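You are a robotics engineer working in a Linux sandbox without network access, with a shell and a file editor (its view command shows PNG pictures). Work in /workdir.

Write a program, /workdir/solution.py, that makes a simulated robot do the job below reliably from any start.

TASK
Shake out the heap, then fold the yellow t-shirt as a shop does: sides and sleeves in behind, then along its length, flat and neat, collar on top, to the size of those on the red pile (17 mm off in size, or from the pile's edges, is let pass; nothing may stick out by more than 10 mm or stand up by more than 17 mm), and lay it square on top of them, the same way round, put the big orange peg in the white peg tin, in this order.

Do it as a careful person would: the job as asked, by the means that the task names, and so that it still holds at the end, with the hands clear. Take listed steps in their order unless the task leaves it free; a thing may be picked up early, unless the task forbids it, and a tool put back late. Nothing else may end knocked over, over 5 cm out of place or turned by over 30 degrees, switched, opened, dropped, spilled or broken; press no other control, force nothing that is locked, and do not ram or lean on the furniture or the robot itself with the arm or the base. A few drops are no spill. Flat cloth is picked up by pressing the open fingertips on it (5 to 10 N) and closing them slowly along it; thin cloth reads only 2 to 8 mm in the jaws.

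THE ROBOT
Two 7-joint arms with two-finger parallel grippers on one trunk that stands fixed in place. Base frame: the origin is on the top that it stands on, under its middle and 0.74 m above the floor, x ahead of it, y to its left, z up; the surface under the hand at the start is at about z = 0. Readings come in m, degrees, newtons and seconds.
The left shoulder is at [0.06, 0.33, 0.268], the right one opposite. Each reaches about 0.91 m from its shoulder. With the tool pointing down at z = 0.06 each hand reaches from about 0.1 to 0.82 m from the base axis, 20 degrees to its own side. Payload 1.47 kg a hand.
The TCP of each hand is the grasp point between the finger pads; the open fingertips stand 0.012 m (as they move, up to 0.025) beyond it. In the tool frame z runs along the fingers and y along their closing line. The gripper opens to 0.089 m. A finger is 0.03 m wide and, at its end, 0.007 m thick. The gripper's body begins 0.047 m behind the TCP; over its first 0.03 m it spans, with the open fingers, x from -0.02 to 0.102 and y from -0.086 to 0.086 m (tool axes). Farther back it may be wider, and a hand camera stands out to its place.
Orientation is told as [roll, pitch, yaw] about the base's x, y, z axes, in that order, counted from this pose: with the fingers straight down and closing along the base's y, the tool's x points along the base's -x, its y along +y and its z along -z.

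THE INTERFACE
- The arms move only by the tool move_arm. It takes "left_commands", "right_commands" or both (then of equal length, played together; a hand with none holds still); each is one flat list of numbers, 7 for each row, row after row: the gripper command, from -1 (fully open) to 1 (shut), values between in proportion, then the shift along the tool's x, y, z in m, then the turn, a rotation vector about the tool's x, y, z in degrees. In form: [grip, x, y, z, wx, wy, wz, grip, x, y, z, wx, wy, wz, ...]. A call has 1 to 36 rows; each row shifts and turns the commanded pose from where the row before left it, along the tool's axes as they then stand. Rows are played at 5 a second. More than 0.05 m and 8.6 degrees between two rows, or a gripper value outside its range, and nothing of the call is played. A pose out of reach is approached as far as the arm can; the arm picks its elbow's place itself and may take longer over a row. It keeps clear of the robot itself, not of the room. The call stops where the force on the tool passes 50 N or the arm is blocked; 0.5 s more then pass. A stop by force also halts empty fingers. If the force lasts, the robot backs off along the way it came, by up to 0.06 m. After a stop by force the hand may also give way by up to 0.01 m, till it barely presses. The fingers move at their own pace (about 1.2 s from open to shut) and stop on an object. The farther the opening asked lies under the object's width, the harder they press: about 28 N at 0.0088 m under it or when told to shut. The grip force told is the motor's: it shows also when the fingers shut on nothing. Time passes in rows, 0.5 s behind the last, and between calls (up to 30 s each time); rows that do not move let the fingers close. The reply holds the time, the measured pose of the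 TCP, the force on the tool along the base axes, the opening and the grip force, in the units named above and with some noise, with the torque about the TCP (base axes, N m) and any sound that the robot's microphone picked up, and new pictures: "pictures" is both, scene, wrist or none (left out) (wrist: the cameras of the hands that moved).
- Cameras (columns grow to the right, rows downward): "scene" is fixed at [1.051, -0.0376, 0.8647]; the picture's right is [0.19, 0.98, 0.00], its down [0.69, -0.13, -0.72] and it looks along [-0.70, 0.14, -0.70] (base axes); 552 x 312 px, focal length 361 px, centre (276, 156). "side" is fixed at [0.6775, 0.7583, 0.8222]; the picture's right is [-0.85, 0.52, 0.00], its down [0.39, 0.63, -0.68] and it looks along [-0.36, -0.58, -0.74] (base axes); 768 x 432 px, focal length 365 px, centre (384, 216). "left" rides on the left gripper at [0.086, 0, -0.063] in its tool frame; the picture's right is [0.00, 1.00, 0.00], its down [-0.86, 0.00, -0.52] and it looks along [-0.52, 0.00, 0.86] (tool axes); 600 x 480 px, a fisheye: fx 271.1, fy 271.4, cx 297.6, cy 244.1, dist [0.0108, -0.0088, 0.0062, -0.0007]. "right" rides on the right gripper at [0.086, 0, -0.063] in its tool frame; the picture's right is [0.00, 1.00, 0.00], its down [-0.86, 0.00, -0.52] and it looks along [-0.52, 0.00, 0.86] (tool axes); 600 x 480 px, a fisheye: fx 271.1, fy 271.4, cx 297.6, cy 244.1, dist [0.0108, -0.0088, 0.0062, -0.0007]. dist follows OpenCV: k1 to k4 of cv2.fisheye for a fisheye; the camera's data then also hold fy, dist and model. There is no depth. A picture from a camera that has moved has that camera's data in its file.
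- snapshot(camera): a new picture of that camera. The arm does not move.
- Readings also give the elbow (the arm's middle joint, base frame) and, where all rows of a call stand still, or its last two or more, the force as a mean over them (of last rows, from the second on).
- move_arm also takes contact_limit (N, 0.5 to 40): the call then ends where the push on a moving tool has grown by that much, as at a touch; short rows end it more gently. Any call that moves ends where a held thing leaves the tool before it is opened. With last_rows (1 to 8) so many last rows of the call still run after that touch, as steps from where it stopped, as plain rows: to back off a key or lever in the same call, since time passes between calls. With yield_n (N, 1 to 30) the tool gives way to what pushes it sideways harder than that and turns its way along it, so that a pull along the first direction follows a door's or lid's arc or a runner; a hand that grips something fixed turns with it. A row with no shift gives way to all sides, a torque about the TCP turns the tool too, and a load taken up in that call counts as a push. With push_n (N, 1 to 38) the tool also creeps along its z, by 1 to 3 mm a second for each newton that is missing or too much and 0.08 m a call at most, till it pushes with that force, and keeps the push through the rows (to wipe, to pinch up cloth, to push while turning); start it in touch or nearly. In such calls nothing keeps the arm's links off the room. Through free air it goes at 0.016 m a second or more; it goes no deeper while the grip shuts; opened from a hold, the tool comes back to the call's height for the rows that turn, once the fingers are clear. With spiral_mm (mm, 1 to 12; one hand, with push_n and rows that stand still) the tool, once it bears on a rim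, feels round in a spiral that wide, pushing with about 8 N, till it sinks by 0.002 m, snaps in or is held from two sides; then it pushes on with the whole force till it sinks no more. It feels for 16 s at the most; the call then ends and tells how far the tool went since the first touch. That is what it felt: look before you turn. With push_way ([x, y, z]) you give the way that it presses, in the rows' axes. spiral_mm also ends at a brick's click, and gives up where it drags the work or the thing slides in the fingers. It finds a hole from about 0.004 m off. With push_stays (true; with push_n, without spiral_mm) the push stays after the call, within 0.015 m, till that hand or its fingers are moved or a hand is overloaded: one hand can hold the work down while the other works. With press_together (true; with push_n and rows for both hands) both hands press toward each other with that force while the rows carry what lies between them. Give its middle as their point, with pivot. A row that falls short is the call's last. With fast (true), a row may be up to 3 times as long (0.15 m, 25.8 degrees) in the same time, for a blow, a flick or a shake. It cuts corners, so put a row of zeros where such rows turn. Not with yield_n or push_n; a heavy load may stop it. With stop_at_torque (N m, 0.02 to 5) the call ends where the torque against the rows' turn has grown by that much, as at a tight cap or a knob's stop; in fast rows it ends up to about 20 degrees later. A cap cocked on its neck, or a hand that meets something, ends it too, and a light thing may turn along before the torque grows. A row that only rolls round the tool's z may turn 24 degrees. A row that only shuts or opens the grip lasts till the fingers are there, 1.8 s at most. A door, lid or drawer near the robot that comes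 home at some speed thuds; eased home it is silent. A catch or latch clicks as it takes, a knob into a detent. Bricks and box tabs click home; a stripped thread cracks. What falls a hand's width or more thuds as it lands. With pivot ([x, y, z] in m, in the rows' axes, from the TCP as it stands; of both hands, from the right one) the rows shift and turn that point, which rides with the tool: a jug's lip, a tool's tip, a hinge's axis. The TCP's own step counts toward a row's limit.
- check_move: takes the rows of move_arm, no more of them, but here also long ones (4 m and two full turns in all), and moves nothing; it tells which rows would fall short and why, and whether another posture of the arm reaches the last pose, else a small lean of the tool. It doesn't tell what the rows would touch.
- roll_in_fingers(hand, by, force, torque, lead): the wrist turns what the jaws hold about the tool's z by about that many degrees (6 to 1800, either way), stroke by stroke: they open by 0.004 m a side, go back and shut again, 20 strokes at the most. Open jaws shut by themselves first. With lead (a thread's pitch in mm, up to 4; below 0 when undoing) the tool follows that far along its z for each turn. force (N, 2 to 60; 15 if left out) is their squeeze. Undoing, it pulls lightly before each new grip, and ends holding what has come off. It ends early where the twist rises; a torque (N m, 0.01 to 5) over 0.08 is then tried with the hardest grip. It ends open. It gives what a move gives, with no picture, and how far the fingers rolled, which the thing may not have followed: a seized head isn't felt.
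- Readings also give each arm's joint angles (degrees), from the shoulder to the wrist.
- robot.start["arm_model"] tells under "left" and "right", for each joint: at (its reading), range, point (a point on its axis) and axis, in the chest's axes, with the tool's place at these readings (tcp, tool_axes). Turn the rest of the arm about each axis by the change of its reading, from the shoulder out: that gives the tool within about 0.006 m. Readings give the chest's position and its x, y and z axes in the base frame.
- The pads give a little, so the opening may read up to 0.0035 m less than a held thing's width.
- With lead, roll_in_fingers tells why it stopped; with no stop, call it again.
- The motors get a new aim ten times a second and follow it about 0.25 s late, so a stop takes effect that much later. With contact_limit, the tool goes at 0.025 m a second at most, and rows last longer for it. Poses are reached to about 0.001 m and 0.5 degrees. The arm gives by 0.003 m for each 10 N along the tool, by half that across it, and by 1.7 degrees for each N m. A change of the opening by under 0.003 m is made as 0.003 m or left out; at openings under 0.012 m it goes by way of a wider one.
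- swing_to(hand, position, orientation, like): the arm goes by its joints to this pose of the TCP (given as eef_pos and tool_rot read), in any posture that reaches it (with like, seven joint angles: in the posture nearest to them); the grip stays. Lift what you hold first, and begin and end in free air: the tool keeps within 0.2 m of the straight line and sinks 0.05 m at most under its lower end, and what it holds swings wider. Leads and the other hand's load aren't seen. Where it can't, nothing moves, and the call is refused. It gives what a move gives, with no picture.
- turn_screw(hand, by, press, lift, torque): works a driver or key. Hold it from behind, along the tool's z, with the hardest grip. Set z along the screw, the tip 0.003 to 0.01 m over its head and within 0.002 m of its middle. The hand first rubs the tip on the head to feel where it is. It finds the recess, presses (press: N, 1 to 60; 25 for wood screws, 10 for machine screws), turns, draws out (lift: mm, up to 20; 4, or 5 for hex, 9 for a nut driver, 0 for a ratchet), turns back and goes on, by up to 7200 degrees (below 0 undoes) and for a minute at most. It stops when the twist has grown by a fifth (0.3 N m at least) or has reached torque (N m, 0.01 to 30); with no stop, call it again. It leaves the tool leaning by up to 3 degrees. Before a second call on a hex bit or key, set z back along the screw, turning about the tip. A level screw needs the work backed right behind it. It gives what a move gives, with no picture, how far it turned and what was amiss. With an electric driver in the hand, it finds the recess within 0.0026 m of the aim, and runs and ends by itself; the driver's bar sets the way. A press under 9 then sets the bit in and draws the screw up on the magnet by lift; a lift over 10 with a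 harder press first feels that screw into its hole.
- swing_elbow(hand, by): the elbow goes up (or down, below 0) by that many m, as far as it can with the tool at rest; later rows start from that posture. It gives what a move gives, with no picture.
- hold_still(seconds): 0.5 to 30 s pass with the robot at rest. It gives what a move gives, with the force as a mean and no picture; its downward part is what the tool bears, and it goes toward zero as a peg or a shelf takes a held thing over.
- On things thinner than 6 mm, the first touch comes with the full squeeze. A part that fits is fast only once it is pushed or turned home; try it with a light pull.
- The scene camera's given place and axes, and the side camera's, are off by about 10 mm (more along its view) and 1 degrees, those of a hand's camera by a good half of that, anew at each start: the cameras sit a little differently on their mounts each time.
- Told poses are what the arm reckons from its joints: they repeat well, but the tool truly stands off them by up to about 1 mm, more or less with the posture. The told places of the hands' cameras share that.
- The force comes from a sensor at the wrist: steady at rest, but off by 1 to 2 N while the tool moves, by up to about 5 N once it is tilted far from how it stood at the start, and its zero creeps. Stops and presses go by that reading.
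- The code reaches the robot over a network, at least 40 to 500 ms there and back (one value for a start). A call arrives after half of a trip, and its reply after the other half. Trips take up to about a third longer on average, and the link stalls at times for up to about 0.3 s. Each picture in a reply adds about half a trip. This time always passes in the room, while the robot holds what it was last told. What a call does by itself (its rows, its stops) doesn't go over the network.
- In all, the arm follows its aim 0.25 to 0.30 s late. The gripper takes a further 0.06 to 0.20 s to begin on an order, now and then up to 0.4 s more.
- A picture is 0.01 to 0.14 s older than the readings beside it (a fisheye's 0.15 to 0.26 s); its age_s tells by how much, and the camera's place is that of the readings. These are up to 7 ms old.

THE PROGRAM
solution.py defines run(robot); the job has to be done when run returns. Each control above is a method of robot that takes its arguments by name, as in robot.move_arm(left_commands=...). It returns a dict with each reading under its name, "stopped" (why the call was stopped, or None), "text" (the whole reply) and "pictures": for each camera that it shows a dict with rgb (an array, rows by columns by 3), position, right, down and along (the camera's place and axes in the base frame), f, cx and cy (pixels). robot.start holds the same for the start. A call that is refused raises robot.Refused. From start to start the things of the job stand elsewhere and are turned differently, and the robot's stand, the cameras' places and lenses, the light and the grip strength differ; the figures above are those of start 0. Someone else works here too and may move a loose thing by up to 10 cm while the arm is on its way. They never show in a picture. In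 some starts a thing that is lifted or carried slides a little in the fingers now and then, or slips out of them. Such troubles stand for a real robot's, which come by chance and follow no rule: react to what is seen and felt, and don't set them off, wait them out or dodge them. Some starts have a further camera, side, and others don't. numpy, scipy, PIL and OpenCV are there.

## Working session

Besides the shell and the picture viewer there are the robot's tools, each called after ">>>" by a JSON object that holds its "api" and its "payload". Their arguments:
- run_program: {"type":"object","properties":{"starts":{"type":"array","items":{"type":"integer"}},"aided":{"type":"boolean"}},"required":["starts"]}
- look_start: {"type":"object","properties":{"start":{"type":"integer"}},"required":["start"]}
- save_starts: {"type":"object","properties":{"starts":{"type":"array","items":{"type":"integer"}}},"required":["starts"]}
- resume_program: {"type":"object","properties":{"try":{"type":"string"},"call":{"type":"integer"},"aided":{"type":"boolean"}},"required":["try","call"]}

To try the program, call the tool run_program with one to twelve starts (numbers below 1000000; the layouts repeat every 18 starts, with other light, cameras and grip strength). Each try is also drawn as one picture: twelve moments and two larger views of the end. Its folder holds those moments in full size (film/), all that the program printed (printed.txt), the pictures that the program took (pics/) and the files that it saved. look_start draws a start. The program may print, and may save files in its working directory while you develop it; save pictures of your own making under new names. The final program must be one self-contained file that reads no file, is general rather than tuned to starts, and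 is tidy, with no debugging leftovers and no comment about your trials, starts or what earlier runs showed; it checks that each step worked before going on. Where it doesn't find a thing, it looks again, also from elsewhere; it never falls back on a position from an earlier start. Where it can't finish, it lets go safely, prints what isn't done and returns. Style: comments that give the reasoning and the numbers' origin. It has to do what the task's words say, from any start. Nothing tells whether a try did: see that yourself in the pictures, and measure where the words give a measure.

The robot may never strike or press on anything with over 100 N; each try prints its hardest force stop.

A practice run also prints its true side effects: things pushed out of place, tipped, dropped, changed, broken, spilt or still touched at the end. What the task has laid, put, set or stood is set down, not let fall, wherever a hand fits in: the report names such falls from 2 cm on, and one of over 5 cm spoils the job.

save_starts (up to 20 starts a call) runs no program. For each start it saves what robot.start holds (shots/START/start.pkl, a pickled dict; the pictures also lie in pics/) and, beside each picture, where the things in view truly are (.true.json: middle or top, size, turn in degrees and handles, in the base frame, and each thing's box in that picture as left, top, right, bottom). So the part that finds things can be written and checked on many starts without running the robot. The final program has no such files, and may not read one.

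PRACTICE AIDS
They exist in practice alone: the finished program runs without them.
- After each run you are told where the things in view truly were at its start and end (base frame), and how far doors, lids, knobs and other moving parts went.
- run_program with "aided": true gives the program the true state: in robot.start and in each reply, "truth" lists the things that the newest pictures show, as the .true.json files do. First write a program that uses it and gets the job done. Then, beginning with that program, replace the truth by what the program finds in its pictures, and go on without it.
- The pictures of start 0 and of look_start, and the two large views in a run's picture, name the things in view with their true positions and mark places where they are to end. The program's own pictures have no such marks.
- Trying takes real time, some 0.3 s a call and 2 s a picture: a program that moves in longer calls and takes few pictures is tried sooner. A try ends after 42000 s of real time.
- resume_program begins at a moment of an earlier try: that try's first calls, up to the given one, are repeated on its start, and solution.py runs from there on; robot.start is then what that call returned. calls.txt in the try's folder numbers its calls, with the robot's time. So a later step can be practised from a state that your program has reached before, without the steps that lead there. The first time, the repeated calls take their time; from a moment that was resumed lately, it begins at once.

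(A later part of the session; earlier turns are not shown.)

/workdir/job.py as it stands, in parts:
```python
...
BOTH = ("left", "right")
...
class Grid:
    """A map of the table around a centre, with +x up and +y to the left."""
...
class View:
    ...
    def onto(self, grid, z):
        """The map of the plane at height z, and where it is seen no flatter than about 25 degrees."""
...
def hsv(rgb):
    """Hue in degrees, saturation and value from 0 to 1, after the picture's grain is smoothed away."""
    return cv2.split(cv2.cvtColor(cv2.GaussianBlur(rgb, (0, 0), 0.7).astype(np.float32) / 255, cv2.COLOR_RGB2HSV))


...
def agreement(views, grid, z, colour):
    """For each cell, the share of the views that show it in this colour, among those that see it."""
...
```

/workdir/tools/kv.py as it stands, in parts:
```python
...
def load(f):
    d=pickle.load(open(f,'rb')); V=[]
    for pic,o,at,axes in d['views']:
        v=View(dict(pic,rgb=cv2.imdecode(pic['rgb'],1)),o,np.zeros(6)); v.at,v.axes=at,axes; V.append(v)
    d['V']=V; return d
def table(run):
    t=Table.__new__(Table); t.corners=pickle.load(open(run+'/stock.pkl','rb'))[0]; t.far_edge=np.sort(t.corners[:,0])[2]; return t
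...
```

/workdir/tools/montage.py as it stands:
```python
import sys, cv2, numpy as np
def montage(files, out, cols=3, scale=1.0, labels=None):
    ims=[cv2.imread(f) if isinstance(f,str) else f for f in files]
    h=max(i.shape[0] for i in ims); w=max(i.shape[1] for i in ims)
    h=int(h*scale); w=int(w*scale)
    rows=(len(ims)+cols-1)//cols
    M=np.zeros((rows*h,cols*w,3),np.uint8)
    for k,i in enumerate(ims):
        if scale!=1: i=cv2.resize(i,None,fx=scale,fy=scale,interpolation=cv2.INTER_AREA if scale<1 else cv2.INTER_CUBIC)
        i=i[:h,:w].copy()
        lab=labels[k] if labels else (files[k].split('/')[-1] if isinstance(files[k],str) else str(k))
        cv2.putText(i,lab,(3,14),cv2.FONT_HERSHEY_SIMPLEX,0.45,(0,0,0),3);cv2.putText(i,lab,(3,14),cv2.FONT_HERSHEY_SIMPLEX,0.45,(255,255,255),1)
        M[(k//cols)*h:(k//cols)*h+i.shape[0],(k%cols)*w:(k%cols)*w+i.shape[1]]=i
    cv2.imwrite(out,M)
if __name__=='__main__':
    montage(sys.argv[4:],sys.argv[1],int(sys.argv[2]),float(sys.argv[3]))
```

```bash
cd /workdir; sed -n 330,640p src/p3_job.py; cat src/dev.py; cat exp/e023.py
```

```text
    def seam(self, shirt, outline, side, at):
        u, v = shirt.measures(outline.points)
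        return shirt.place(side * np.max(side * u[np.abs(v - at) < 0.008]), at)

    def free_sleeves(self, shirt, outline):
        """Drags the shirt to one side and back: the sleeve that trails rolls out from under itself."""
        for side in (self.roomy_side, -self.roomy_side):
            # Pulled by a sleeve, the shirt creeps toward its collar; pulling a little the other way offsets that.
            outward = side * LEFTWARD
            move = self.take(self.alone(BOTH[side < 0]), self.sleeve(shirt, outline, side), -outward, 0,
                             heights=SIDE_HEIGHTS)
            move.by((outward + heading(0) / 4) * SLEEVE_DRAG + UP * 0.004, step=0.02).release(outward).play()
            self.last_seen["shirt"] = outline.centre + outward * SLEEVE_DRAG * 0.8
            shirt, outline = self.find_flat()
        return shirt, outline

    # ----- folding -----

    def fold_side(self, shirt, outline, side, line):
        """Folds one side and its sleeve onto the back, so that the fold's outer edge comes to lie at u = line."""
        u, v = shirt.measures(outline.points)
        at = np.max(v[np.abs(side * u - 0.12) < 0.01]) - 0.045
        # The hand of that side takes the sleeve; the other one reaches past it to the side seam.
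        edges = np.array([self.sleeve(shirt, outline, side), self.seam(shirt, outline, side, at)])[::side]
        ready = edges + UP * 0.14
        ready[int(side > 0), 1] = self.lane - side * 0.08
        move = self.take(self.arms.move(*BOTH).to(ready, 0, 0 * UP), edges, -side * shirt.across, 0,
                         heights=SIDE_HEIGHTS)
        # The bend takes up 8 mm more cloth than a sharp crease would.
        u, v = shirt.measures(move.tip)
        lines = line - side * TAPER * (v - 0.11)
        heights = column([SLEEVE_ENDS[side < 0], 0.012][::side])
        move.fold_over(shirt.place(2 * lines + side * 0.008 - u, v) + UP * heights, 30,
                       azimuth(shirt.down) - move.yaw)
        move.release(-side * shirt.across).play()
        outline = self.find_shirt(0.006)
        u, v = shirt.measures(outline.points)
        edge = np.median(u[(side * u > 0) & (v > 0.06) & (v < 0.2)])
        self.insist(abs(edge - line) < 0.015 and np.max(side * (u - edge)) < 0.018, "a side is not folded in cleanly")
        return outline, edge

    def fold_sides(self, shirt, outline, width):
        outline, first = self.fold_side(shirt, outline, 1, width / 2)
        outline, _ = self.fold_side(shirt, outline, -1, first - width)
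        u, v = shirt.measures(outline.points)
        body = (v > 0.06) & (v < 0.34)
        slope, middle = np.mean([np.polyfit(v[body & (side * u > 0)], u[body & (side * u > 0)], 1) for side in SIDES], axis=0)
        return Frame(shirt.place(middle, v.min()), shirt.down + slope * shirt.across), outline

    def fold_length(self, strip, outline, length):
        """Folds the collar end over onto the hem end, which turns the collar's face up."""
        u, v = strip.measures(outline.points)
        across = COLLAR_PINCH[0] * SIDES
        edges = strip.place(across, np.array([np.min(v[np.abs(u - a) < 0.008]) for a in across]))
        move = self.take(self.arms.move(*BOTH), edges, strip.down, 90 * SIDES, inside=COLLAR_PINCH[1], heights=COLLAR_HEIGHTS)
        u, v = strip.measures(move.tip)
        move.fold_over(strip.place(u, 2 * length + 0.025 - v) + UP * 0.016, END_LEAN)
        self.last_seen["shirt"] = strip.place(0, 1.5 * length)
        move.release(strip.down, 0.035).play()
        return Packet(self.find_shirt(0.012), -strip.down)

    # ----- stacking -----

    def find_pile(self, covered=False):
        """With the shirt lying square on it, the pile is measured by that, its collar being away from the robot."""
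        if covered:
            return Packet(self.find_patch("pile", yellow, PILE_TOP + 0.012), unit(self.pile_home.down + heading(180)))
        self.pile = Packet(self.find_patch("pile", red, PILE_TOP - 0.005), rim=PILE_RIM)
        return self.pile

    def push(self, pile, lengthwise, along, aside=0.0, turn=0.0):
        """Pushes the pile like a cart, low down and with the two open fingers against one of its sides.

        They stand 0.096 m apart, which steers it while it goes no more than 14 degrees askew, on bends of 0.3 m.
        Returns where it should then lie.
        """
        way, other, half = ((pile.pose.down, pile.pose.across, pile.length / 2) if lengthwise else
                            (pile.pose.across, pile.pose.down, pile.width / 2))
        way, along = way * np.sign(along), abs(along)
        aside = np.clip(aside, -along / 4, along / 4) * np.sign(np.cross(way, other)[2])
        turn = np.clip(turn, -np.degrees(along / 0.3), np.degrees(along / 0.3))
        # Leaning keeps the fingers off the shirts above the lowest one.
        centre, back, low = pile.pose.origin, half + 0.005, UP * (0.008 - tip_rise(OPEN))
        ready = centre - way * (back + 0.032)
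        arm = azimuth(ready - SHOULDER["left"])
        yaw = arm + wrap(azimuth(-way) - arm)
        move = self.alone("left")
        move.to(ready + UP * 0.17, yaw, 15 * way, OPEN).play()
        self.arms.raise_elbow("left")
        move.restart()
        move.to(ready + UP * 0.085).play()
        if move.to(ready + low).play(contact_limit=6)["stopped"]:
            move.by(UP * 0.1).play()
            return centre
        rows = int(np.ceil(along / 0.02))
        move.to(centre - way * back + low, step=0.016)
        for k in np.arange(1, rows + 1) / rows:
            course = heading(azimuth(way) + turn * (k - 0.5 / rows))
            centre = centre + (course * along + np.cross(UP, course) * aside) / rows
            ahead = heading(azimuth(way) + turn * k)
            move.to(centre - ahead * back + low, yaw + turn * k, 15 * ahead)
        move.wait().by(-ahead * 0.02).by(UP * 0.12).play()
        return centre

    def move_pile(self, pile, goal, tolerance, covered=False):
        """Pushes the pile to a place and a direction, with a new look after each push; returns it as it then lies.

        Lengthwise pushes are made at the outer end of the way, and only where the arm's foot leaves room behind.
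        """
        for _ in range(6):
            pose = pile.pose
            u, v = Frame(pose.origin, pose.down + goal.down).measures(goal.origin)
            room = np.linalg.norm(flat(pose.place(0, -0.15 * np.sign(v)) - SHOULDER["left"])) > 0.18
            if abs(v) > tolerance and room and (abs(u) < tolerance or goal.origin[1] < pose.origin[1] - 0.1):
                self.last_seen["pile"] = self.push(pile, True, v)
            elif abs(u) > tolerance:
                self.last_seen["pile"] = self.push(pile, False, u, v, wrap(azimuth(goal.down) - azimuth(pose.down)))
            else:
                break
            pile = self.find_pile(covered)
        return pile

    def carry(self, packet, floor, pile):
        """Hangs the packet, which lies at height `floor`, by its fold and lays it on the pile, collar first."""
        edges = packet.frame.place(-CARRY_PINCH[0] * SIDES, np.full(2, packet.length)) + UP * floor
        # On the pile the outer finger has to pass over the edge, where on the table it skims.
        move = self.take(self.arms.move(*BOTH), edges, -packet.frame.down, 90 * SIDES, inside=CARRY_PINCH[1],
                         heights=(0.002, 0.006) if floor else CARRY_HEIGHTS)
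        u, v = packet.frame.measures(move.tip)
        hang, start = v.mean(), flat(move.tip)
        for back, z in ((0.03, floor + 0.06), (0.13, floor + hang - 0.02), (0.14, PILE_TOP + hang + 0.04)):
            move.to(start - packet.frame.down * back + UP * z, lean=0 * UP)
        collar = pile.frame.place(u, 0 * u + (pile.length - packet.length) / 2 + 0.001) + UP * PILE_TOP
        # The side that was folded first, at the left, rolls out 6 mm farther than the other as it hangs.
        down, offset = pile.frame.down, 0.003 * pile.frame.across
        yaws = move.yaw + wrap(azimuth(down) - azimuth(packet.frame.down))
        move.to(collar + offset - down * 0.025 + UP * (hang + 0.04), yaws).wait(2).play()
        self.last_seen["shirt"] = pile.pose.origin
        move.check_hold().to(collar + offset - down * 0.02 + UP * hang)
        move.to(collar + down * (hang - 0.07) + UP * 0.05, lean=down * CARRY_LEAN / 2, step=0.03)
        move.to(collar + down * hang + UP * 0.014, lean=down * CARRY_LEAN, step=0.02)
        move.wait().release(down, 0.035).play()
        return Packet(self.find_shirt(PILE_TOP + 0.012), down)

    def square_up(self, packet, pile):
        """Brings the fingers in from both sides to the pile's edges, where the shirt hangs over them most."""
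        outward = -column(SIDES) * pile.frame.across
        u, v = pile.frame.measures(packet.outline.points)
        at = [np.clip(v[np.argmax(-side * u)], 0.05, pile.length - 0.05) for side in SIDES]
        flush = pile.frame.place(0, np.array(at)) + outward * (pile.width + FINGER_WIDTH) / 2 + UP * (PILE_TOP - 0.003)
        self.part()
        move = self.arms.move(*BOTH).to(flush + 0.035 * outward + UP * 0.15, azimuth(outward), 0 * UP, SQUARE_GAP)
        move.by(UP * -0.15).to(flush + 0.001 * outward, step=0.009).wait().by(0.02 * outward).by(UP * 0.1).play()
        return Packet(self.find_shirt(PILE_TOP + 0.012), pile.frame.down)

    def flaw_of(self, packet, pile):
        """What is amiss with the shirt on the pile, by the newest views. Red would show if the pile had slid."""
        grid = Grid(pile.pose.origin, 0.25, 0.0015)
        shown = [packet.beyond(part.points).max() for part in self.table.patches(self.views, grid, PILE_TOP, red, 0.0005)]
        if packet.size_miss(pile) > SIZE_LEEWAY:
            return "the shirt is not the size of those on the pile"
        if packet.sticks_out > STICKING_LEEWAY:
            return "a part of the shirt sticks out"
        if max([packet.edge_miss(pile)] + shown) > SIZE_LEEWAY:
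            return "the shirt does not lie square on the pile"
        return None

    def stack(self, packet):
        """Lays the packet on the pile, which is first fetched to where both hands reach it."""
        pile = self.find_pile()
        self.pile_home, self.fetched = self.pile_home or pile.pose, True
        beside = Frame([min(0.36, self.table.far_edge - 0.25), packet.pose.origin[1] + 0.225], heading(180))
        pile = self.move_pile(pile, beside, 0.025)
        packet = self.carry(Packet(self.find_shirt(0.012), packet.frame.down), 0, pile)
        packet = self.mend(packet, pile)
        flaw = self.flaw_of(packet, pile)
        self.insist(not flaw, flaw)
        self.stacked = True

    def mend(self, packet, pile):
        if 0.012 < np.linalg.norm(packet.pose.origin - pile.pose.origin) < 0.04:
            packet = self.carry(packet, PILE_TOP, pile)
        if 0.008 < pile.beyond(packet.outline.points).max() < 0.028:
            packet = self.square_up(packet, pile)
        return packet

    def clear_pile(self):
        """If the shirt lies on the pile or close by it, picks it up and lays it at the far side of the lane."""
        for aside in (0.0, 0.04, -0.04, 0.0):
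            outline = self.find_shirt(PILE_TOP / 2)
            if self.pile.beyond(outline.points).min() > 0.06:
                return
            # Its height is not known, so the fingers feel for it, and shut while they press.
            spot = outline.centre + aside * heading(0)
            move = self.alone("left", 0.45)
            move.to(spot + UP * 0.16, 45, 0 * UP, 0.04).to(spot + UP * 0.09).play()
            move.to(spot).play(contact_limit=6)
            move.to(gap=0).wait().by(UP * 0.1).play()
            if self.holding():
                self.last_seen["shirt"] = np.array([0.45, self.lane - 0.08, 0])
                move.by(UP * 0.2).to([0.42, self.lane - 0.05, 0.5]).wait(2).to([0.47, self.lane - 0.15, 0.04])
                move.release(-LEFTWARD).play(rows_a_call=6)
        raise Setback("the shirt does not come off the pile")

    def return_pile(self):
        """Pushes the pile back to where it stood, if it has been fetched."""
        if self.fetched:
            if not self.stacked:
                self.clear_pile()
            pile = self.move_pile(self.find_pile(self.stacked), self.pile_home, 0.02, self.stacked)
            if np.linalg.norm(pile.pose.origin - self.pile_home.origin) > 0.04:
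                raise Setback("the pile is not back in its place")
            self.fetched = False

    def fold_and_stack(self):
        self.return_pile()
        pile = self.find_pile()
        shirt, outline = self.free_sleeves(*self.spread())
        # The two halves never lie quite on one another, which makes the packet wider than the strip.
        strip, outline = self.fold_sides(shirt, outline, pile.width - NARROWER)
        packet = self.fold_length(strip, outline, pile.length)
        # Hanging by its fold on the way to the pile evens out small flaws.
        self.insist(packet.size_miss(pile) < 0.025 and packet.sticks_out < 0.02, "the shirt is not folded neatly")
        self.stack(packet)

    # ----- the peg -----

    def find_peg(self):
        def find(views, grid):
            peg = find_peg(views, grid, self.table)
            return peg and (peg[0], peg)
        return self.search("peg", find)

    def find_tin(self):
        def find(views, grid):
            tin = find_tin(views, grid, self.table)
            return None if tin is None else (tin, tin)
        return self.search("tin", find)

    def take_peg(self, hand):
        """Takes the peg across its middle, after a last look from close by, and lifts it just over the tin's height."""
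        peg, axis = self.find_peg()
        move = self.alone(hand)
        yaw = self.yaw_for(hand, peg, np.cross(axis, UP), 45 * SIDE[hand])
        found = find_peg(self.look(move.to(peg + UP * 0.11, yaw, 0 * UP, 0.04)), Grid(peg, 0.2, 0.001), self.table)
        if found is None:
            raise Setback("the peg is no longer there")
        peg, axis = found
        yaw = self.yaw_for(hand, peg, np.cross(axis, UP), yaw)
        move.to(peg + UP * 0.11, yaw).to(peg + UP * 0.07).play()
        if move.to(peg + UP * 0.003).play(contact_limit=4)["stopped"] and move.tip[0, 2] > 0.008:
            raise Setback("a finger came down on something")
        move.to(gap=0.008).wait().by(UP * (TIN_HEIGHT + 0.022)).play()
        if not self.holding():
            raise Setback("the peg is not in the hand")
        return move

    def put_peg_away(self):
        tin = self.find_tin()
        if holds_peg(self.views, tin):
            return
        hand = BOTH[int(tin[1] < 0)]
        outward, over = SIDE[hand] * LEFTWARD, UP * (TIN_HEIGHT + 0.025)
        move = self.take_peg(hand)
        # The peg has 7 mm to spare at each end; if one meets the rim, it sits off centre in the fingers.
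        for offset in (0, 0.008, -0.008, 0.016, -0.016):
            views = self.look(move.to(tin - 0.085 * outward + over, 90 * SIDE[hand], 25 * outward))
            tin = find_tin(views, Grid(tin, 0.2, 0.001), self.table)
            tin = self.find_tin() if tin is None else tin
            move.restart()
            move.to(tin + offset * outward + over, lean=0 * UP).by(UP * -0.012).play()
            move.to(tin + offset * outward + UP * 0.004).play(contact_limit=4)
            if move.check_hold().tip[0, 2] < 0.02:
                break
            move.to(flat(move.tip) + over).play()
        else:
            raise Setback("the peg does not go into the tin")
        move.to(gap=0.026).wait().by(UP * 0.15).play()
        self.last_seen["tin"] = tin
        tin = self.find_tin()
        if not holds_peg(self.views, tin):
            raise Setback("the peg is not in the tin")


def run(robot):
    job = Job(robot)
    if not job.attempt(job.survey, 3):
        print("Not done: the whole job.")
        return
    for left in reversed(range(FOLDING_TRIES)):
        job.last_try = not left or job.arms.reading["clock"] > LATE
        if job.attempt(job.fold_and_stack, 1) or job.last_try:
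            break
    steps = (("folding the shirt onto the pile", job.stacked),
             ("pushing the pile back to its place", job.attempt(job.return_pile, 3)),
             ("putting the peg in its tin", job.attempt(job.put_peg_away, 4)))
    job.let_go()
    for step, done in steps:
        if not done:
            print(f"Not done: {step}.")
    for flaw in job.flaws:
        print(f"Not as asked: {flaw}.")


# ===== development only =====
import sys, os, re, time, contextlib, traceback, pickle
np.set_printoptions(precision=3, suppress=True, linewidth=220)
_m = re.search(r'start(\d+)', os.getcwd()); START = int(_m.group(1)) if _m else -1
SCENE = set()
_call = Arms.call; _N = [0]; _TRUTH = {}; _K = [0]
def call(self, control, **k):
    t = time.time(); c = self.reading.get('clock', 0); _N[0] += 1
    names = [f.name for f in traceback.extract_stack() if f.name not in ('call', 'play', 'look', '<module>', 'run', 'main', 'w')]; who = names[-2:]
    if k.get('pictures') == 'none' and set(names) & SCENE: k['pictures'] = 'both'
    L = _call(self, control, **k); R = self.reading
    print('#%d %s %s t=%.1f (+%.1f) real %.0f' % (_N[0], control[:5], '/'.join(who), R['clock'], R['clock'] - c, time.time() - t), L['stopped'] or '')
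    for h in BOTH:
        if h + '_commands' in k or k.get('hand') == h:
            p = self.pose(h); print('     ', h[0], p[:3], 'yaw %.0f lean' % p[3], p[4:6].round(), 'F', R[h + '_ft_force'], 'o', R[h + '_opening'], 'q', np.round(R[h + '_joint angles']).astype(int).tolist())
    for l in L['text'].split('\n'):
        if not re.match(r'(clock|left_|right_|chest|(left|right) joints allow)', l) and l.strip(): print('      >', l[:300])
    T = L.get('truth', []) if k.get('pictures', 'none') != 'none' else []
    if isinstance(T, dict): T = T.get('things', T)
    for t in T:
        if t['name'] == 'yellow t-shirt': print('      Y corners', t['corners'], 'own', t['own_corners'], 'neck', t['neck'], 'top', t['top_z'], 'open', t['lies_open']); _TRUTH['Y'] = t
        if t['name'] == 'folded red t-shirt': print('      R', t['centre'], t['yaw']); _TRUTH['R'] = t
    return L
Arms.call = call
def keep(tag, views, grid, z, outline=None):
    _K[0] += 1
    pickle.dump(dict(tag=tag, n=_N[0], z=z, views=[(dict(v.picture, rgb=cv2.imencode('.jpg', v.picture['rgb'], [1, 96])[1]), v.opening, v.at, v.axes) for v in views],
                     centre=grid.corner - grid.cell * np.array(grid.shape) / 2, outline=None if outline is None else outline.points), open('k%02d_%s.pkl' % (_K[0], tag), 'wb'))
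_patches = Table.patches
def patches(self, views, grid, z, colour, *a, **k):
    r = _patches(self, views, grid, z, colour, *a, **k)
    if len(views) <= 4:
        who = [f.name for f in traceback.extract_stack() if f.name in dir(Job) and f.name not in ('search', 'find_patch', 'find_shirt')]
        keep(who[-1] if who else 'x', views, grid, z, r[0] if r else None); print('   KEEP', _K[0], who[-1:], r and (r[0].centre[:2], round(r[0].area, 4)))
    return r
Table.patches = patches
_pk = Packet.__init__
def pk(self, *a, **k):
    _pk(self, *a, **k); print('   PACKET', self.pose.origin[:2], 'collar az %.1f  %.3f x %.3f out %.3f' % (azimuth(-self.frame.down), self.width, self.length, self.sticks_out))
Packet.__init__ = pk
_ts = Job.take_stock
def ts(self, pairs):
    _ts(self, pairs); print('   STOCK lane %.3f xe %.3f' % (self.lane, self.table.far_edge), self.last_seen); pickle.dump((self.table.corners, self.mount, self.lane), open('stock.pkl', 'wb'))
Job.take_stock = ts
main = run
def run(robot):
    t0 = time.time()
    with open('log.txt', 'w', buffering=1) as f, contextlib.redirect_stdout(f):
        try: main(robot)
        except Exception: traceback.print_exc(file=f); print(traceback.format_exc()[-200:], file=sys.stderr)
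    print('real', int(time.time() - t0), 'calls', _N[0])
def say(*a): print(*a, file=sys.stderr); print('SAY', *a)
def stereo(j, tag, spot, z):
    move = j.alone('left'); spot = flat(spot) + UP * (0.2 + z)
    views = j.look(move.to(spot - [0.03, 0.04, 0], 90, 25 * LEFTWARD, OPEN)) + j.look(move.by([0.06, 0, 0]))
    keep('st_' + tag, views, Grid(spot, 0.2, 0.001), z)
def after(name, hook):
    f = getattr(Job, name)
    def w(j, *a, **k):
        r = f(j, *a, **k); hook(j, r, *a); return r
    setattr(Job, name, w)
def size(p): return '%.3f x %.3f out %.3f' % (p.width, p.length, p.sticks_out)
def h_len(j, p, *a): say('folded', size(p), 't', int(j.arms.reading['clock'])); stereo(j, 'packet', p.pose.origin, 0.02)
def h_carry(j, p, old, floor, pile):
    stereo(j, 'stack', p.pose.origin, 0.06)
    say('laid', size(p), 'edge %.3f' % p.edge_miss(pile), np.round(pile.pose.measures(p.pose.origin), 3), '%.1f' % wrap(azimuth(p.frame.down) - azimuth(pile.frame.down)), 'top', _TRUTH.get('Y', {}).get('top_z'))
after('fold_length', h_len); after('carry', h_carry)
_lg = Job.let_go
def lg(j):
    e = sys.exc_info()[1]
    if e: say('SETBACK', traceback.extract_tb(e.__traceback__)[1].name, str(e)[:90]); traceback.print_exc(file=sys.stdout)
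    _lg(j)
Job.let_go = lg
_in = Job.insist
def ins(j, good, flaw):
    if not good: say('FLAW', flaw)
    _in(j, good, flaw)
Job.insist = ins
SCENE = {'square_up', 'clear_pile'}
ROUNDS = 12
def report(j, tag, p, pile):
    u, v = pile.pose.measures(p.outline.points)
    say(tag, size(p), 'ext %.3f' % p.extent[0], 'over', np.round(1e3 * np.array([-u.min() - pile.width / 2, u.max() - pile.width / 2, -v.min() - pile.length / 2, v.max() - pile.length / 2])), 'top', _TRUTH.get('Y', {}).get('top_z'), j.flaw_of(p, pile) or '')
h_carry = None
Job.carry = Job.carry.__closure__[0].cell_contents
def mend(j, p, pile):
    report(j, 'laid', p, pile); stereo(j, 'stack', p.pose.origin, 0.06)
    if ROUND[0] == 0 and START % 2:
        p = j.carry(p, PILE_TOP, pile); report(j, 'relaid', p, pile); stereo(j, 'relaid', p.pose.origin, 0.06)
    if pile.beyond(p.outline.points).max() < 0.03:
        p = j.square_up(p, pile); report(j, 'squared', p, pile); stereo(j, 'squared', p.pose.origin, 0.06)
    return p
Job.mend = mend; ROUND = [0]
def main(robot):
    global NARROWER, TAPER, SQUARE_GAP, CARRY_PINCH
    j = Job(robot); j.survey(); j.last_try = True
    for k in range(2):
        ROUND[0] = k; j.stacked = False
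        NARROWER, TAPER = ((0.016, 0.015), (0.018, 0.0))[k] if START % 4 < 2 else ((0.016, 0.015), (0.012, 0.02))[k]
        CARRY_PINCH = (0.075, 0.028) if START % 3 == k else (0.064, 0.028)
        SQUARE_GAP = 0.02 if START % 3 == 2 else 0.045
        j.attempt(j.fold_and_stack, 1)
        if j.arms.reading['clock'] > 520: break
    j.attempt(j.return_pile, 3); j.attempt(j.put_peg_away, 4); j.let_go()
```

```bash
cd /workdir; cat tools/kv.py; ls runs/023_start112; grep -E "KEEP|STOCK|SAY|Shaking|Giving|Trying" runs/023_start112/log.txt | head -70
```

```text
"""kv.py out.png run_glob [tags] : maps of the kept views, one row per run"""
import sys,glob,pickle,re,os; sys.path.insert(0,'/workdir'); sys.path.insert(0,'/workdir/tools')
import numpy as np, cv2
from job import *
from montage import montage
np.set_printoptions(precision=3,suppress=True,linewidth=200)
def load(f):
    d=pickle.load(open(f,'rb')); V=[]
    for pic,o,at,axes in d['views']:
        v=View(dict(pic,rgb=cv2.imdecode(pic['rgb'],1)),o,np.zeros(6)); v.at,v.axes=at,axes; V.append(v)
    d['V']=V; return d
def table(run):
    t=Table.__new__(Table); t.corners=pickle.load(open(run+'/stock.pkl','rb'))[0]; t.far_edge=np.sort(t.corners[:,0])[2]; return t
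def fused(V,g,z):
    acc=0;w=0
    for v in V:
        rgb,seen=v.onto(g,z); d=np.linalg.norm(g.points(z)-v.at,axis=-1); ww=(seen*(0.2/d)**24+1e-20*0)[...,None]; acc=acc+rgb*ww; w=w+ww
    return np.ascontiguousarray((acc/np.maximum(w,1e-30)).astype(np.uint8)[...,::-1])
def draw(f,half=(0.24,0.29),cell=0.0018,edge=True,centre=None,view=None):
    d=load(f); c=d['centre'] if d['outline'] is None else (d['outline'].min(0)+d['outline'].max(0))/2
    g=Grid(c if centre is None else centre,np.array(half),cell); im=fused(d['V'] if view is None else d['V'][view:view+1],g,d['z'])
    if edge and d['outline'] is not None: cv2.polylines(im,[g.pixels(d['outline']).round().astype(np.int32)],True,(255,0,0),1)
    return im,g,d
def files(run,pat=''): return [f for f in sorted(glob.glob(run+'/k*.pkl')) if re.search(pat,os.path.basename(f))]
def runs(b,S=None): return sorted(glob.glob(f'/workdir/runs/{b}_start*'),key=lambda r:int(r.split('start')[1])) if S is None else [f'/workdir/runs/{b}_start{s}' for s in S]
def sheet(out,R,pat,cols=None,**k):
    rows=[[(draw(f,**k)[0],r.split('start')[1]+' '+os.path.basename(f)[1:-4]) for f in files(r,pat)] for r in R]
    if cols: it=sum(rows,[])
    else:
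        cols=max(map(len,rows)); z=np.zeros_like(max(rows,key=len)[0][0]); it=sum([r+[(z,'')]*(cols-len(r)) for r in rows],[])
    montage([i[0] for i in it],'/workdir/view/'+out,cols,1.0,[i[1] for i in it])
def outline_of(f,z=None):
    d=load(f); g=Grid(d['centre'],np.array([.36,.42]),.0015); z=z or d['z']
    seen=sum(v.onto(g,z)[1] for v in d['V'])>0
    m=agreement(d['V'],g,z,yellow)>.85
    idx=ndimage.distance_transform_edt(~seen,return_distances=False,return_indices=True); m=m[tuple(idx)]
    m&=g.points(0)[...,0]<table(os.path.dirname(f)).far_edge-.004
    return outlines(morph(morph(m,cv2.MORPH_CLOSE,2),cv2.MORPH_OPEN,2),g,.008)[0]
calls.txt
film
film.png
k01_find_pile.pkl
k02_spread.pkl
k03_spread.pkl
k04_spread.pkl
k05_spread.pkl
k06_spread.pkl
k07_spread.pkl
k08_spread.pkl
k09_spread.pkl
k100_spread.pkl
k101_spread.pkl
k102_spread.pkl
k103_spread.pkl
k104_spread.pkl
k105_spread.pkl
k106_spread.pkl
k107_spread.pkl
k108_spread.pkl
k109_spread.pkl
k10_spread.pkl
k110_spread.pkl
k111_spread.pkl
k112_spread.pkl
k113_spread.pkl
k114_spread.pkl
k115_spread.pkl
k116_spread.pkl
k117_spread.pkl
k118_spread.pkl
k119_spread.pkl
k11_spread.pkl
k120_spread.pkl
k121_spread.pkl
k122_spread.pkl
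k123_spread.pkl
k124_spread.pkl
k125_spread.pkl
k126_spread.pkl
k127_spread.pkl
k128_spread.pkl
k129_spread.pkl
k12_spread.pkl
k130_spread.pkl
k131_spread.pkl
k132_spread.pkl
k133_spread.pkl
k134_spread.pkl
k135_spread.pkl
k136_spread.pkl
k137_spread.pkl
k138_spread.pkl
k139_spread.pkl
k13_spread.pkl
k140_spread.pkl
k141_spread.pkl
k142_spread.pkl
k143_spread.pkl
k144_spread.pkl
k145_spread.pkl
k146_spread.pkl
k147_spread.pkl
k148_spread.pkl
k149_spread.pkl
k14_spread.pkl
k150_spread.pkl
k151_spread.pkl
k152_spread.pkl
k153_spread.pkl
k154_spread.pkl
k155_spread.pkl
k156_spread.pkl
k157_spread.pkl
k158_spread.pkl
k159_spread.pkl
k15_spread.pkl
k160_spread.pkl
k161_spread.pkl
k162_spread.pkl
k163_spread.pkl
k164_spread.pkl
k165_spread.pkl
k166_spread.pkl
k167_spread.pkl
k168_spread.pkl
k169_spread.pkl
k16_spread.pkl
k170_spread.pkl
k171_spread.pkl
k172_spread.pkl
k173_spread.pkl
k174_spread.pkl
k175_spread.pkl
k176_spread.pkl
k177_spread.pkl
k178_spread.pkl
k179_spread.pkl
k17_spread.pkl
k180_spread.pkl
k18_spread.pkl
k19_spread.pkl
k20_spread.pkl
k21_spread.pkl
k22_spread.pkl
k23_spread.pkl
k24_spread.pkl
k25_spread.pkl
k26_spread.pkl
k27_spread.pkl
k28_spread.pkl
k29_spread.pkl
k30_spread.pkl
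k31_spread.pkl
k32_spread.pkl
k33_spread.pkl
k34_spread.pkl
k35_spread.pkl
k36_spread.pkl
k37_spread.pkl
k38_spread.pkl
k39_spread.pkl
k40_spread.pkl
k41_spread.pkl
k42_spread.pkl
k43_spread.pkl
k44_spread.pkl
k45_spread.pkl
k46_spread.pkl
k47_spread.pkl
k48_spread.pkl
k49_spread.pkl
k50_spread.pkl
k51_spread.pkl
k52_spread.pkl
k53_spread.pkl
k54_spread.pkl
k55_spread.pkl
k56_spread.pkl
k57_spread.pkl
k58_spread.pkl
k59_spread.pkl
k60_spread.pkl
k61_spread.pkl
k62_spread.pkl
k63_spread.pkl
k64_spread.pkl
k65_spread.pkl
k66_spread.pkl
k67_spread.pkl
k68_spread.pkl
k69_spread.pkl
k70_spread.pkl
k71_spread.pkl
k72_spread.pkl
k73_spread.pkl
k74_spread.pkl
k75_spread.pkl
k76_spread.pkl
k77_spread.pkl
k78_spread.pkl
k79_spread.pkl
k80_spread.pkl
k81_spread.pkl
k82_spread.pkl
k83_spread.pkl
k84_spread.pkl
k85_spread.pkl
k86_spread.pkl
k87_spread.pkl
k88_spread.pkl
k89_spread.pkl
k90_spread.pkl
k91_spread.pkl
k92_spread.pkl
k93_spread.pkl
k94_spread.pkl
k95_spread.pkl
k96_spread.pkl
k97_spread.pkl
k98_spread.pkl
k99_spread.pkl
log.txt
pics
printed.txt
solution.py
stock.pkl
   STOCK lane 0.005 xe 0.729 {'shirt': array([0.604, 0.468, 0.   ]), 'pile': array([0.302, 0.524, 0.   ]), 'tin': array([0.25, 0.49, 0.  ])}
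   KEEP 1 ['find_pile'] (array([0.3  , 0.531]), np.float64(0.0345))
   KEEP 2 ['spread'] (array([0.596, 0.461]), np.float64(0.0298))
   KEEP 3 ['spread'] []
   KEEP 4 ['spread'] []
   KEEP 5 ['spread'] []
   KEEP 6 ['spread'] []
   KEEP 7 ['spread'] []
   KEEP 8 ['spread'] []
   KEEP 9 ['spread'] []
   KEEP 10 ['spread'] (array([0.399, 0.069]), np.float64(0.0286))
   KEEP 11 ['spread'] []
   KEEP 12 ['spread'] (array([0.431, 0.061]), np.float64(0.0351))
   KEEP 13 ['spread'] []
   KEEP 14 ['spread'] []
   KEEP 15 ['spread'] (array([0.425, 0.161]), np.float64(0.0089))
   KEEP 16 ['spread'] (array([0.418, 0.031]), np.float64(0.0526))
   KEEP 17 ['spread'] []
Shaking again, since the shirt is not in sight.
SAY SETBACK find_shirt the shirt is not in sight
   KEEP 18 ['spread'] []
   KEEP 19 ['spread'] []
   KEEP 20 ['spread'] []
   KEEP 21 ['spread'] []
   KEEP 22 ['spread'] []
   KEEP 23 ['spread'] []
   KEEP 24 ['spread'] []
   KEEP 25 ['spread'] (array([0.4  , 0.068]), np.float64(0.029))
   KEEP 26 ['spread'] []
   KEEP 27 ['spread'] (array([0.43 , 0.061]), np.float64(0.0358))
   KEEP 28 ['spread'] []
   KEEP 29 ['spread'] []
   KEEP 30 ['spread'] (array([0.426, 0.162]), np.float64(0.0088))
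   KEEP 31 ['spread'] (array([0.418, 0.03 ]), np.float64(0.0526))
   KEEP 32 ['spread'] []
Shaking again, since the shirt is not in sight.
SAY SETBACK find_shirt the shirt is not in sight
   KEEP 33 ['spread'] []
   KEEP 34 ['spread'] []
   KEEP 35 ['spread'] []
   KEEP 36 ['spread'] []
   KEEP 37 ['spread'] []
   KEEP 38 ['spread'] []
   KEEP 39 ['spread'] []
   KEEP 40 ['spread'] (array([0.399, 0.07 ]), np.float64(0.0284))
   KEEP 41 ['spread'] []
   KEEP 42 ['spread'] (array([0.43 , 0.059]), np.float64(0.0357))
   KEEP 43 ['spread'] []
   KEEP 44 ['spread'] []
   KEEP 45 ['spread'] (array([0.427, 0.162]), np.float64(0.0088))
   KEEP 46 ['spread'] (array([0.418, 0.031]), np.float64(0.0521))
   KEEP 47 ['spread'] []
Shaking again, since the shirt is not in sight.
SAY SETBACK find_shirt the shirt is not in sight
   KEEP 48 ['spread'] []
   KEEP 49 ['spread'] []
   KEEP 50 ['spread'] []
   KEEP 51 ['spread'] []
   KEEP 52 ['spread'] []
   KEEP 53 ['spread'] []
   KEEP 54 ['spread'] []
   KEEP 55 ['spread'] (array([0.399, 0.069]), np.float64(0.0284))
   KEEP 56 ['spread'] []
   KEEP 57 ['spread'] (array([0.43 , 0.062]), np.float64(0.0356))
   KEEP 58 ['spread'] []
   KEEP 59 ['spread'] []
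   KEEP 60 ['spread'] (array([0.425, 0.161]), np.float64(0.009))
   KEEP 61 ['spread'] (array([0.418, 0.031]), np.float64(0.0524))
   KEEP 62 ['spread'] []
   KEEP 63 ['spread'] []
```

```bash
cd /workdir/tools; cat > /tmp/a.py <<'E'
import sys; sys.path.insert(0,'/workdir/tools')
from kv import *
r='/workdir/runs/023_start112'
t=table(r); print(t.corners)
ims=[]
for k in ('03','12','16'):
    d=load(r+f'/k{k}_spread.pkl'); g=Grid([0.4,0.05],np.array([.36,.42]),0.0018)
    for v in d['V']:
        rgb,seen=v.onto(g,0.004); ims.append((rgb*seen[...,None])[...,::-1].copy())
    a=agreement(d['V'],g,0.004,yellow); ims.append(cv2.cvtColor((a*255).astype(np.uint8),cv2.COLOR_GRAY2BGR))
    if k=='03':
        for v in d['V']:
            rgb,seen=v.onto(g,0.004); h,s,val=hsv(rgb); m=(a>0.4)&seen
            print([np.percentile(x[m],[5,25,50,75,95]) for x in (h,s,val)])
montage(ims,'/workdir/view/a.png',3,1.0,['']*len(ims))
E
python3 /tmp/a.py
```

```text
[[-0.112  0.677  0.   ]
 [-0.084 -0.556  0.   ]
 [ 0.757 -0.538  0.   ]
 [ 0.729  0.696  0.   ]]
[array([42.791, 45.231, 45.763, 46.26 , 48.   ]), array([0.493, 0.677, 0.723, 0.756, 0.835]), array([0.416, 0.616, 0.667, 0.71 , 0.816])]
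[array([57.692, 60.   , 60.594, 61.333, 72.   ]), array([0.399, 0.568, 0.624, 0.667, 0.734]), array([0.416, 0.569, 0.616, 0.655, 0.765])]
```

View /workdir/view/a.png

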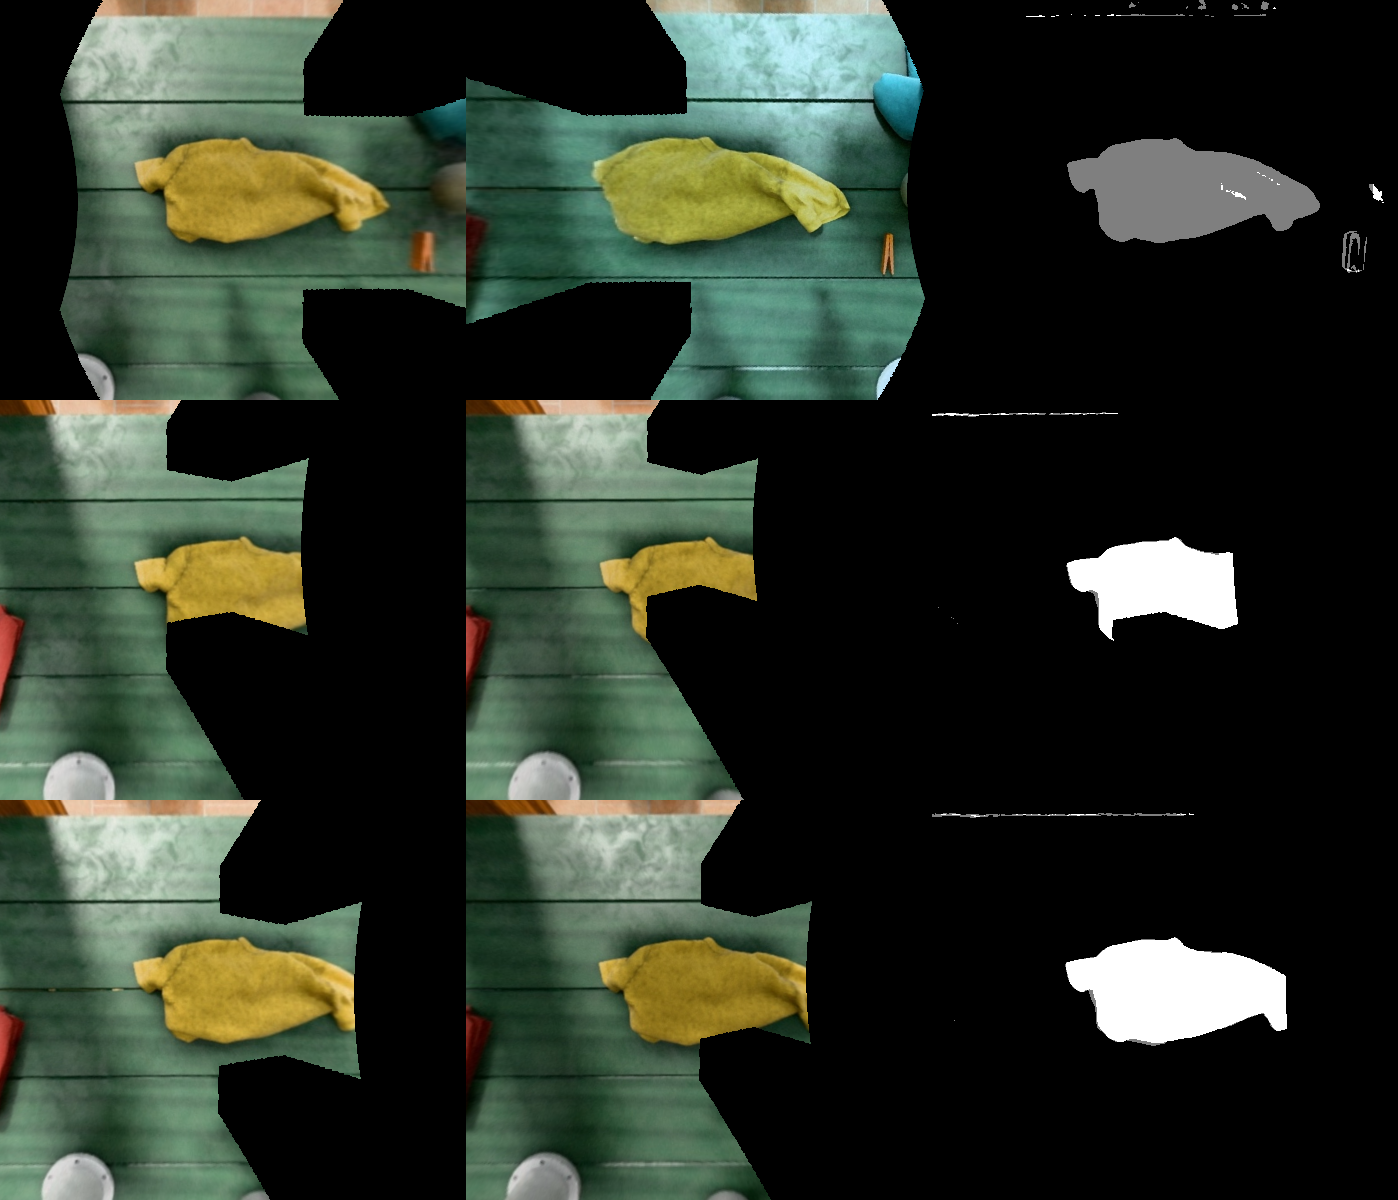

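>>> {"api": "save_starts", "payload": {"starts": [200,201,202,203,204,205,206,207,208,209,210,211,212,213,214,215,216,217,218,219]}}

```text
shots/200: start.pkl, pics/000_scene.true.json, pics/000_right.true.json, pics/000_left.true.json, pics/000_side.true.json
shots/201: start.pkl, pics/000_scene.true.json, pics/000_right.true.json, pics/000_left.true.json, pics/000_side.true.json
shots/202: start.pkl, pics/000_scene.true.json, pics/000_right.true.json, pics/000_left.true.json, pics/000_side.true.json
shots/203: start.pkl, pics/000_scene.true.json, pics/000_right.true.json, pics/000_left.true.json, pics/000_side.true.json
shots/204: start.pkl, pics/000_scene.true.json, pics/000_right.true.json, pics/000_left.true.json, pics/000_side.true.json
shots/205: start.pkl, pics/000_scene.true.json, pics/000_right.true.json, pics/000_left.true.json, pics/000_side.true.json
shots/206: start.pkl, pics/000_scene.true.json, pics/000_right.true.json, pics/000_left.true.json, pics/000_side.true.json
shots/207: start.pkl, pics/000_scene.true.json, pics/000_right.true.json, pics/000_left.true.json, pics/000_side.true.json
shots/208: start.pkl, pics/000_scene.true.json, pics/000_right.true.json, pics/000_left.true.json, pics/000_side.true.json
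shots/209: start.pkl, pics/000_scene.true.json, pics/000_right.true.json, pics/000_left.true.json, pics/000_side.true.json
shots/210: start.pkl, pics/000_scene.true.json, pics/000_right.true.json, pics/000_left.true.json, pics/000_side.true.json
shots/211: start.pkl, pics/000_scene.true.json, pics/000_right.true.json, pics/000_left.true.json, pics/000_side.true.json
shots/212: start.pkl, pics/000_scene.true.json, pics/000_right.true.json, pics/000_left.true.json, pics/000_side.true.json
shots/213: start.pkl, pics/000_scene.true.json, pics/000_right.true.json, pics/000_left.true.json, pics/000_side.true.json
shots/214: start.pkl, pics/000_scene.true.json, pics/000_right.true.json, pics/000_left.true.json, pics/000_side.true.json
shots/215: start.pkl, pics/000_scene.true.json, pics/000_right.true.json, pics/000_left.true.json, pics/000_side.true.json
shots/216: start.pkl, pics/000_scene.true.json, pics/000_right.true.json, pics/000_left.true.json, pics/000_side.true.json
shots/217: start.pkl, pics/000_scene.true.json, pics/000_right.true.json, pics/000_left.true.json, pics/000_side.true.json
shots/218: start.pkl, pics/000_scene.true.json, pics/000_right.true.json, pics/000_left.true.json, pics/000_side.true.json
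shots/219: start.pkl, pics/000_scene.true.json, pics/000_right.true.json, pics/000_left.true.json, pics/000_side.true.json
```

>>> {"api": "save_starts", "payload": {"starts": [220,221,222,223,224,225,226,227,228,229,230,231,232,233,234,235,236,237,112,119]}}

```text
shots/220: start.pkl, pics/000_scene.true.json, pics/000_right.true.json, pics/000_left.true.json, pics/000_side.true.json
shots/221: start.pkl, pics/000_scene.true.json, pics/000_right.true.json, pics/000_left.true.json, pics/000_side.true.json
shots/222: start.pkl, pics/000_scene.true.json, pics/000_right.true.json, pics/000_left.true.json, pics/000_side.true.json
shots/223: start.pkl, pics/000_scene.true.json, pics/000_right.true.json, pics/000_left.true.json, pics/000_side.true.json
shots/224: start.pkl, pics/000_scene.true.json, pics/000_right.true.json, pics/000_left.true.json, pics/000_side.true.json
shots/225: start.pkl, pics/000_scene.true.json, pics/000_right.true.json, pics/000_left.true.json, pics/000_side.true.json
shots/226: start.pkl, pics/000_scene.true.json, pics/000_right.true.json, pics/000_left.true.json, pics/000_side.true.json
shots/227: start.pkl, pics/000_scene.true.json, pics/000_right.true.json, pics/000_left.true.json, pics/000_side.true.json
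shots/228: start.pkl, pics/000_scene.true.json, pics/000_right.true.json, pics/000_left.true.json, pics/000_side.true.json
shots/229: start.pkl, pics/000_scene.true.json, pics/000_right.true.json, pics/000_left.true.json, pics/000_side.true.json
shots/230: start.pkl, pics/000_scene.true.json, pics/000_right.true.json, pics/000_left.true.json, pics/000_side.true.json
shots/231: start.pkl, pics/000_scene.true.json, pics/000_right.true.json, pics/000_left.true.json, pics/000_side.true.json
shots/232: start.pkl, pics/000_scene.true.json, pics/000_right.true.json, pics/000_left.true.json, pics/000_side.true.json
shots/233: start.pkl, pics/000_scene.true.json, pics/000_right.true.json, pics/000_left.true.json, pics/000_side.true.json
shots/234: start.pkl, pics/000_scene.true.json, pics/000_right.true.json, pics/000_left.true.json, pics/000_side.true.json
shots/235: start.pkl, pics/000_scene.true.json, pics/000_right.true.json, pics/000_left.true.json, pics/000_side.true.json
shots/236: start.pkl, pics/000_scene.true.json, pics/000_right.true.json, pics/000_left.true.json, pics/000_side.true.json
shots/237: start.pkl, pics/000_scene.true.json, pics/000_right.true.json, pics/000_left.true.json, pics/000_side.true.json
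shots/112: start.pkl, pics/000_scene.true.json, pics/000_right.true.json, pics/000_left.true.json, pics/000_side.true.json
shots/119: start.pkl, pics/000_scene.true.json, pics/000_right.true.json, pics/000_left.true.json, pics/000_side.true.json
```

```bash
cd /workdir/tools; cat > /tmp/a.py <<'E'
import sys; sys.path.insert(0,'/workdir/tools')
from kv import *
ims=[];lab=[]
for s in list(range(200,238))+[112,119]:
    d=pickle.load(open(f'/workdir/shots/{s}/start.pkl','rb'))
    for h in BOTH:
        ims.append(cv2.resize(d['pictures'][h]['rgb'][...,::-1],(190,152),interpolation=cv2.INTER_AREA)); lab.append(f'{s}{h[0]}')
montage(ims,'/workdir/view/a.png',10,1.0,lab)
E
python3 /tmp/a.py
```

```text
(no output)
```

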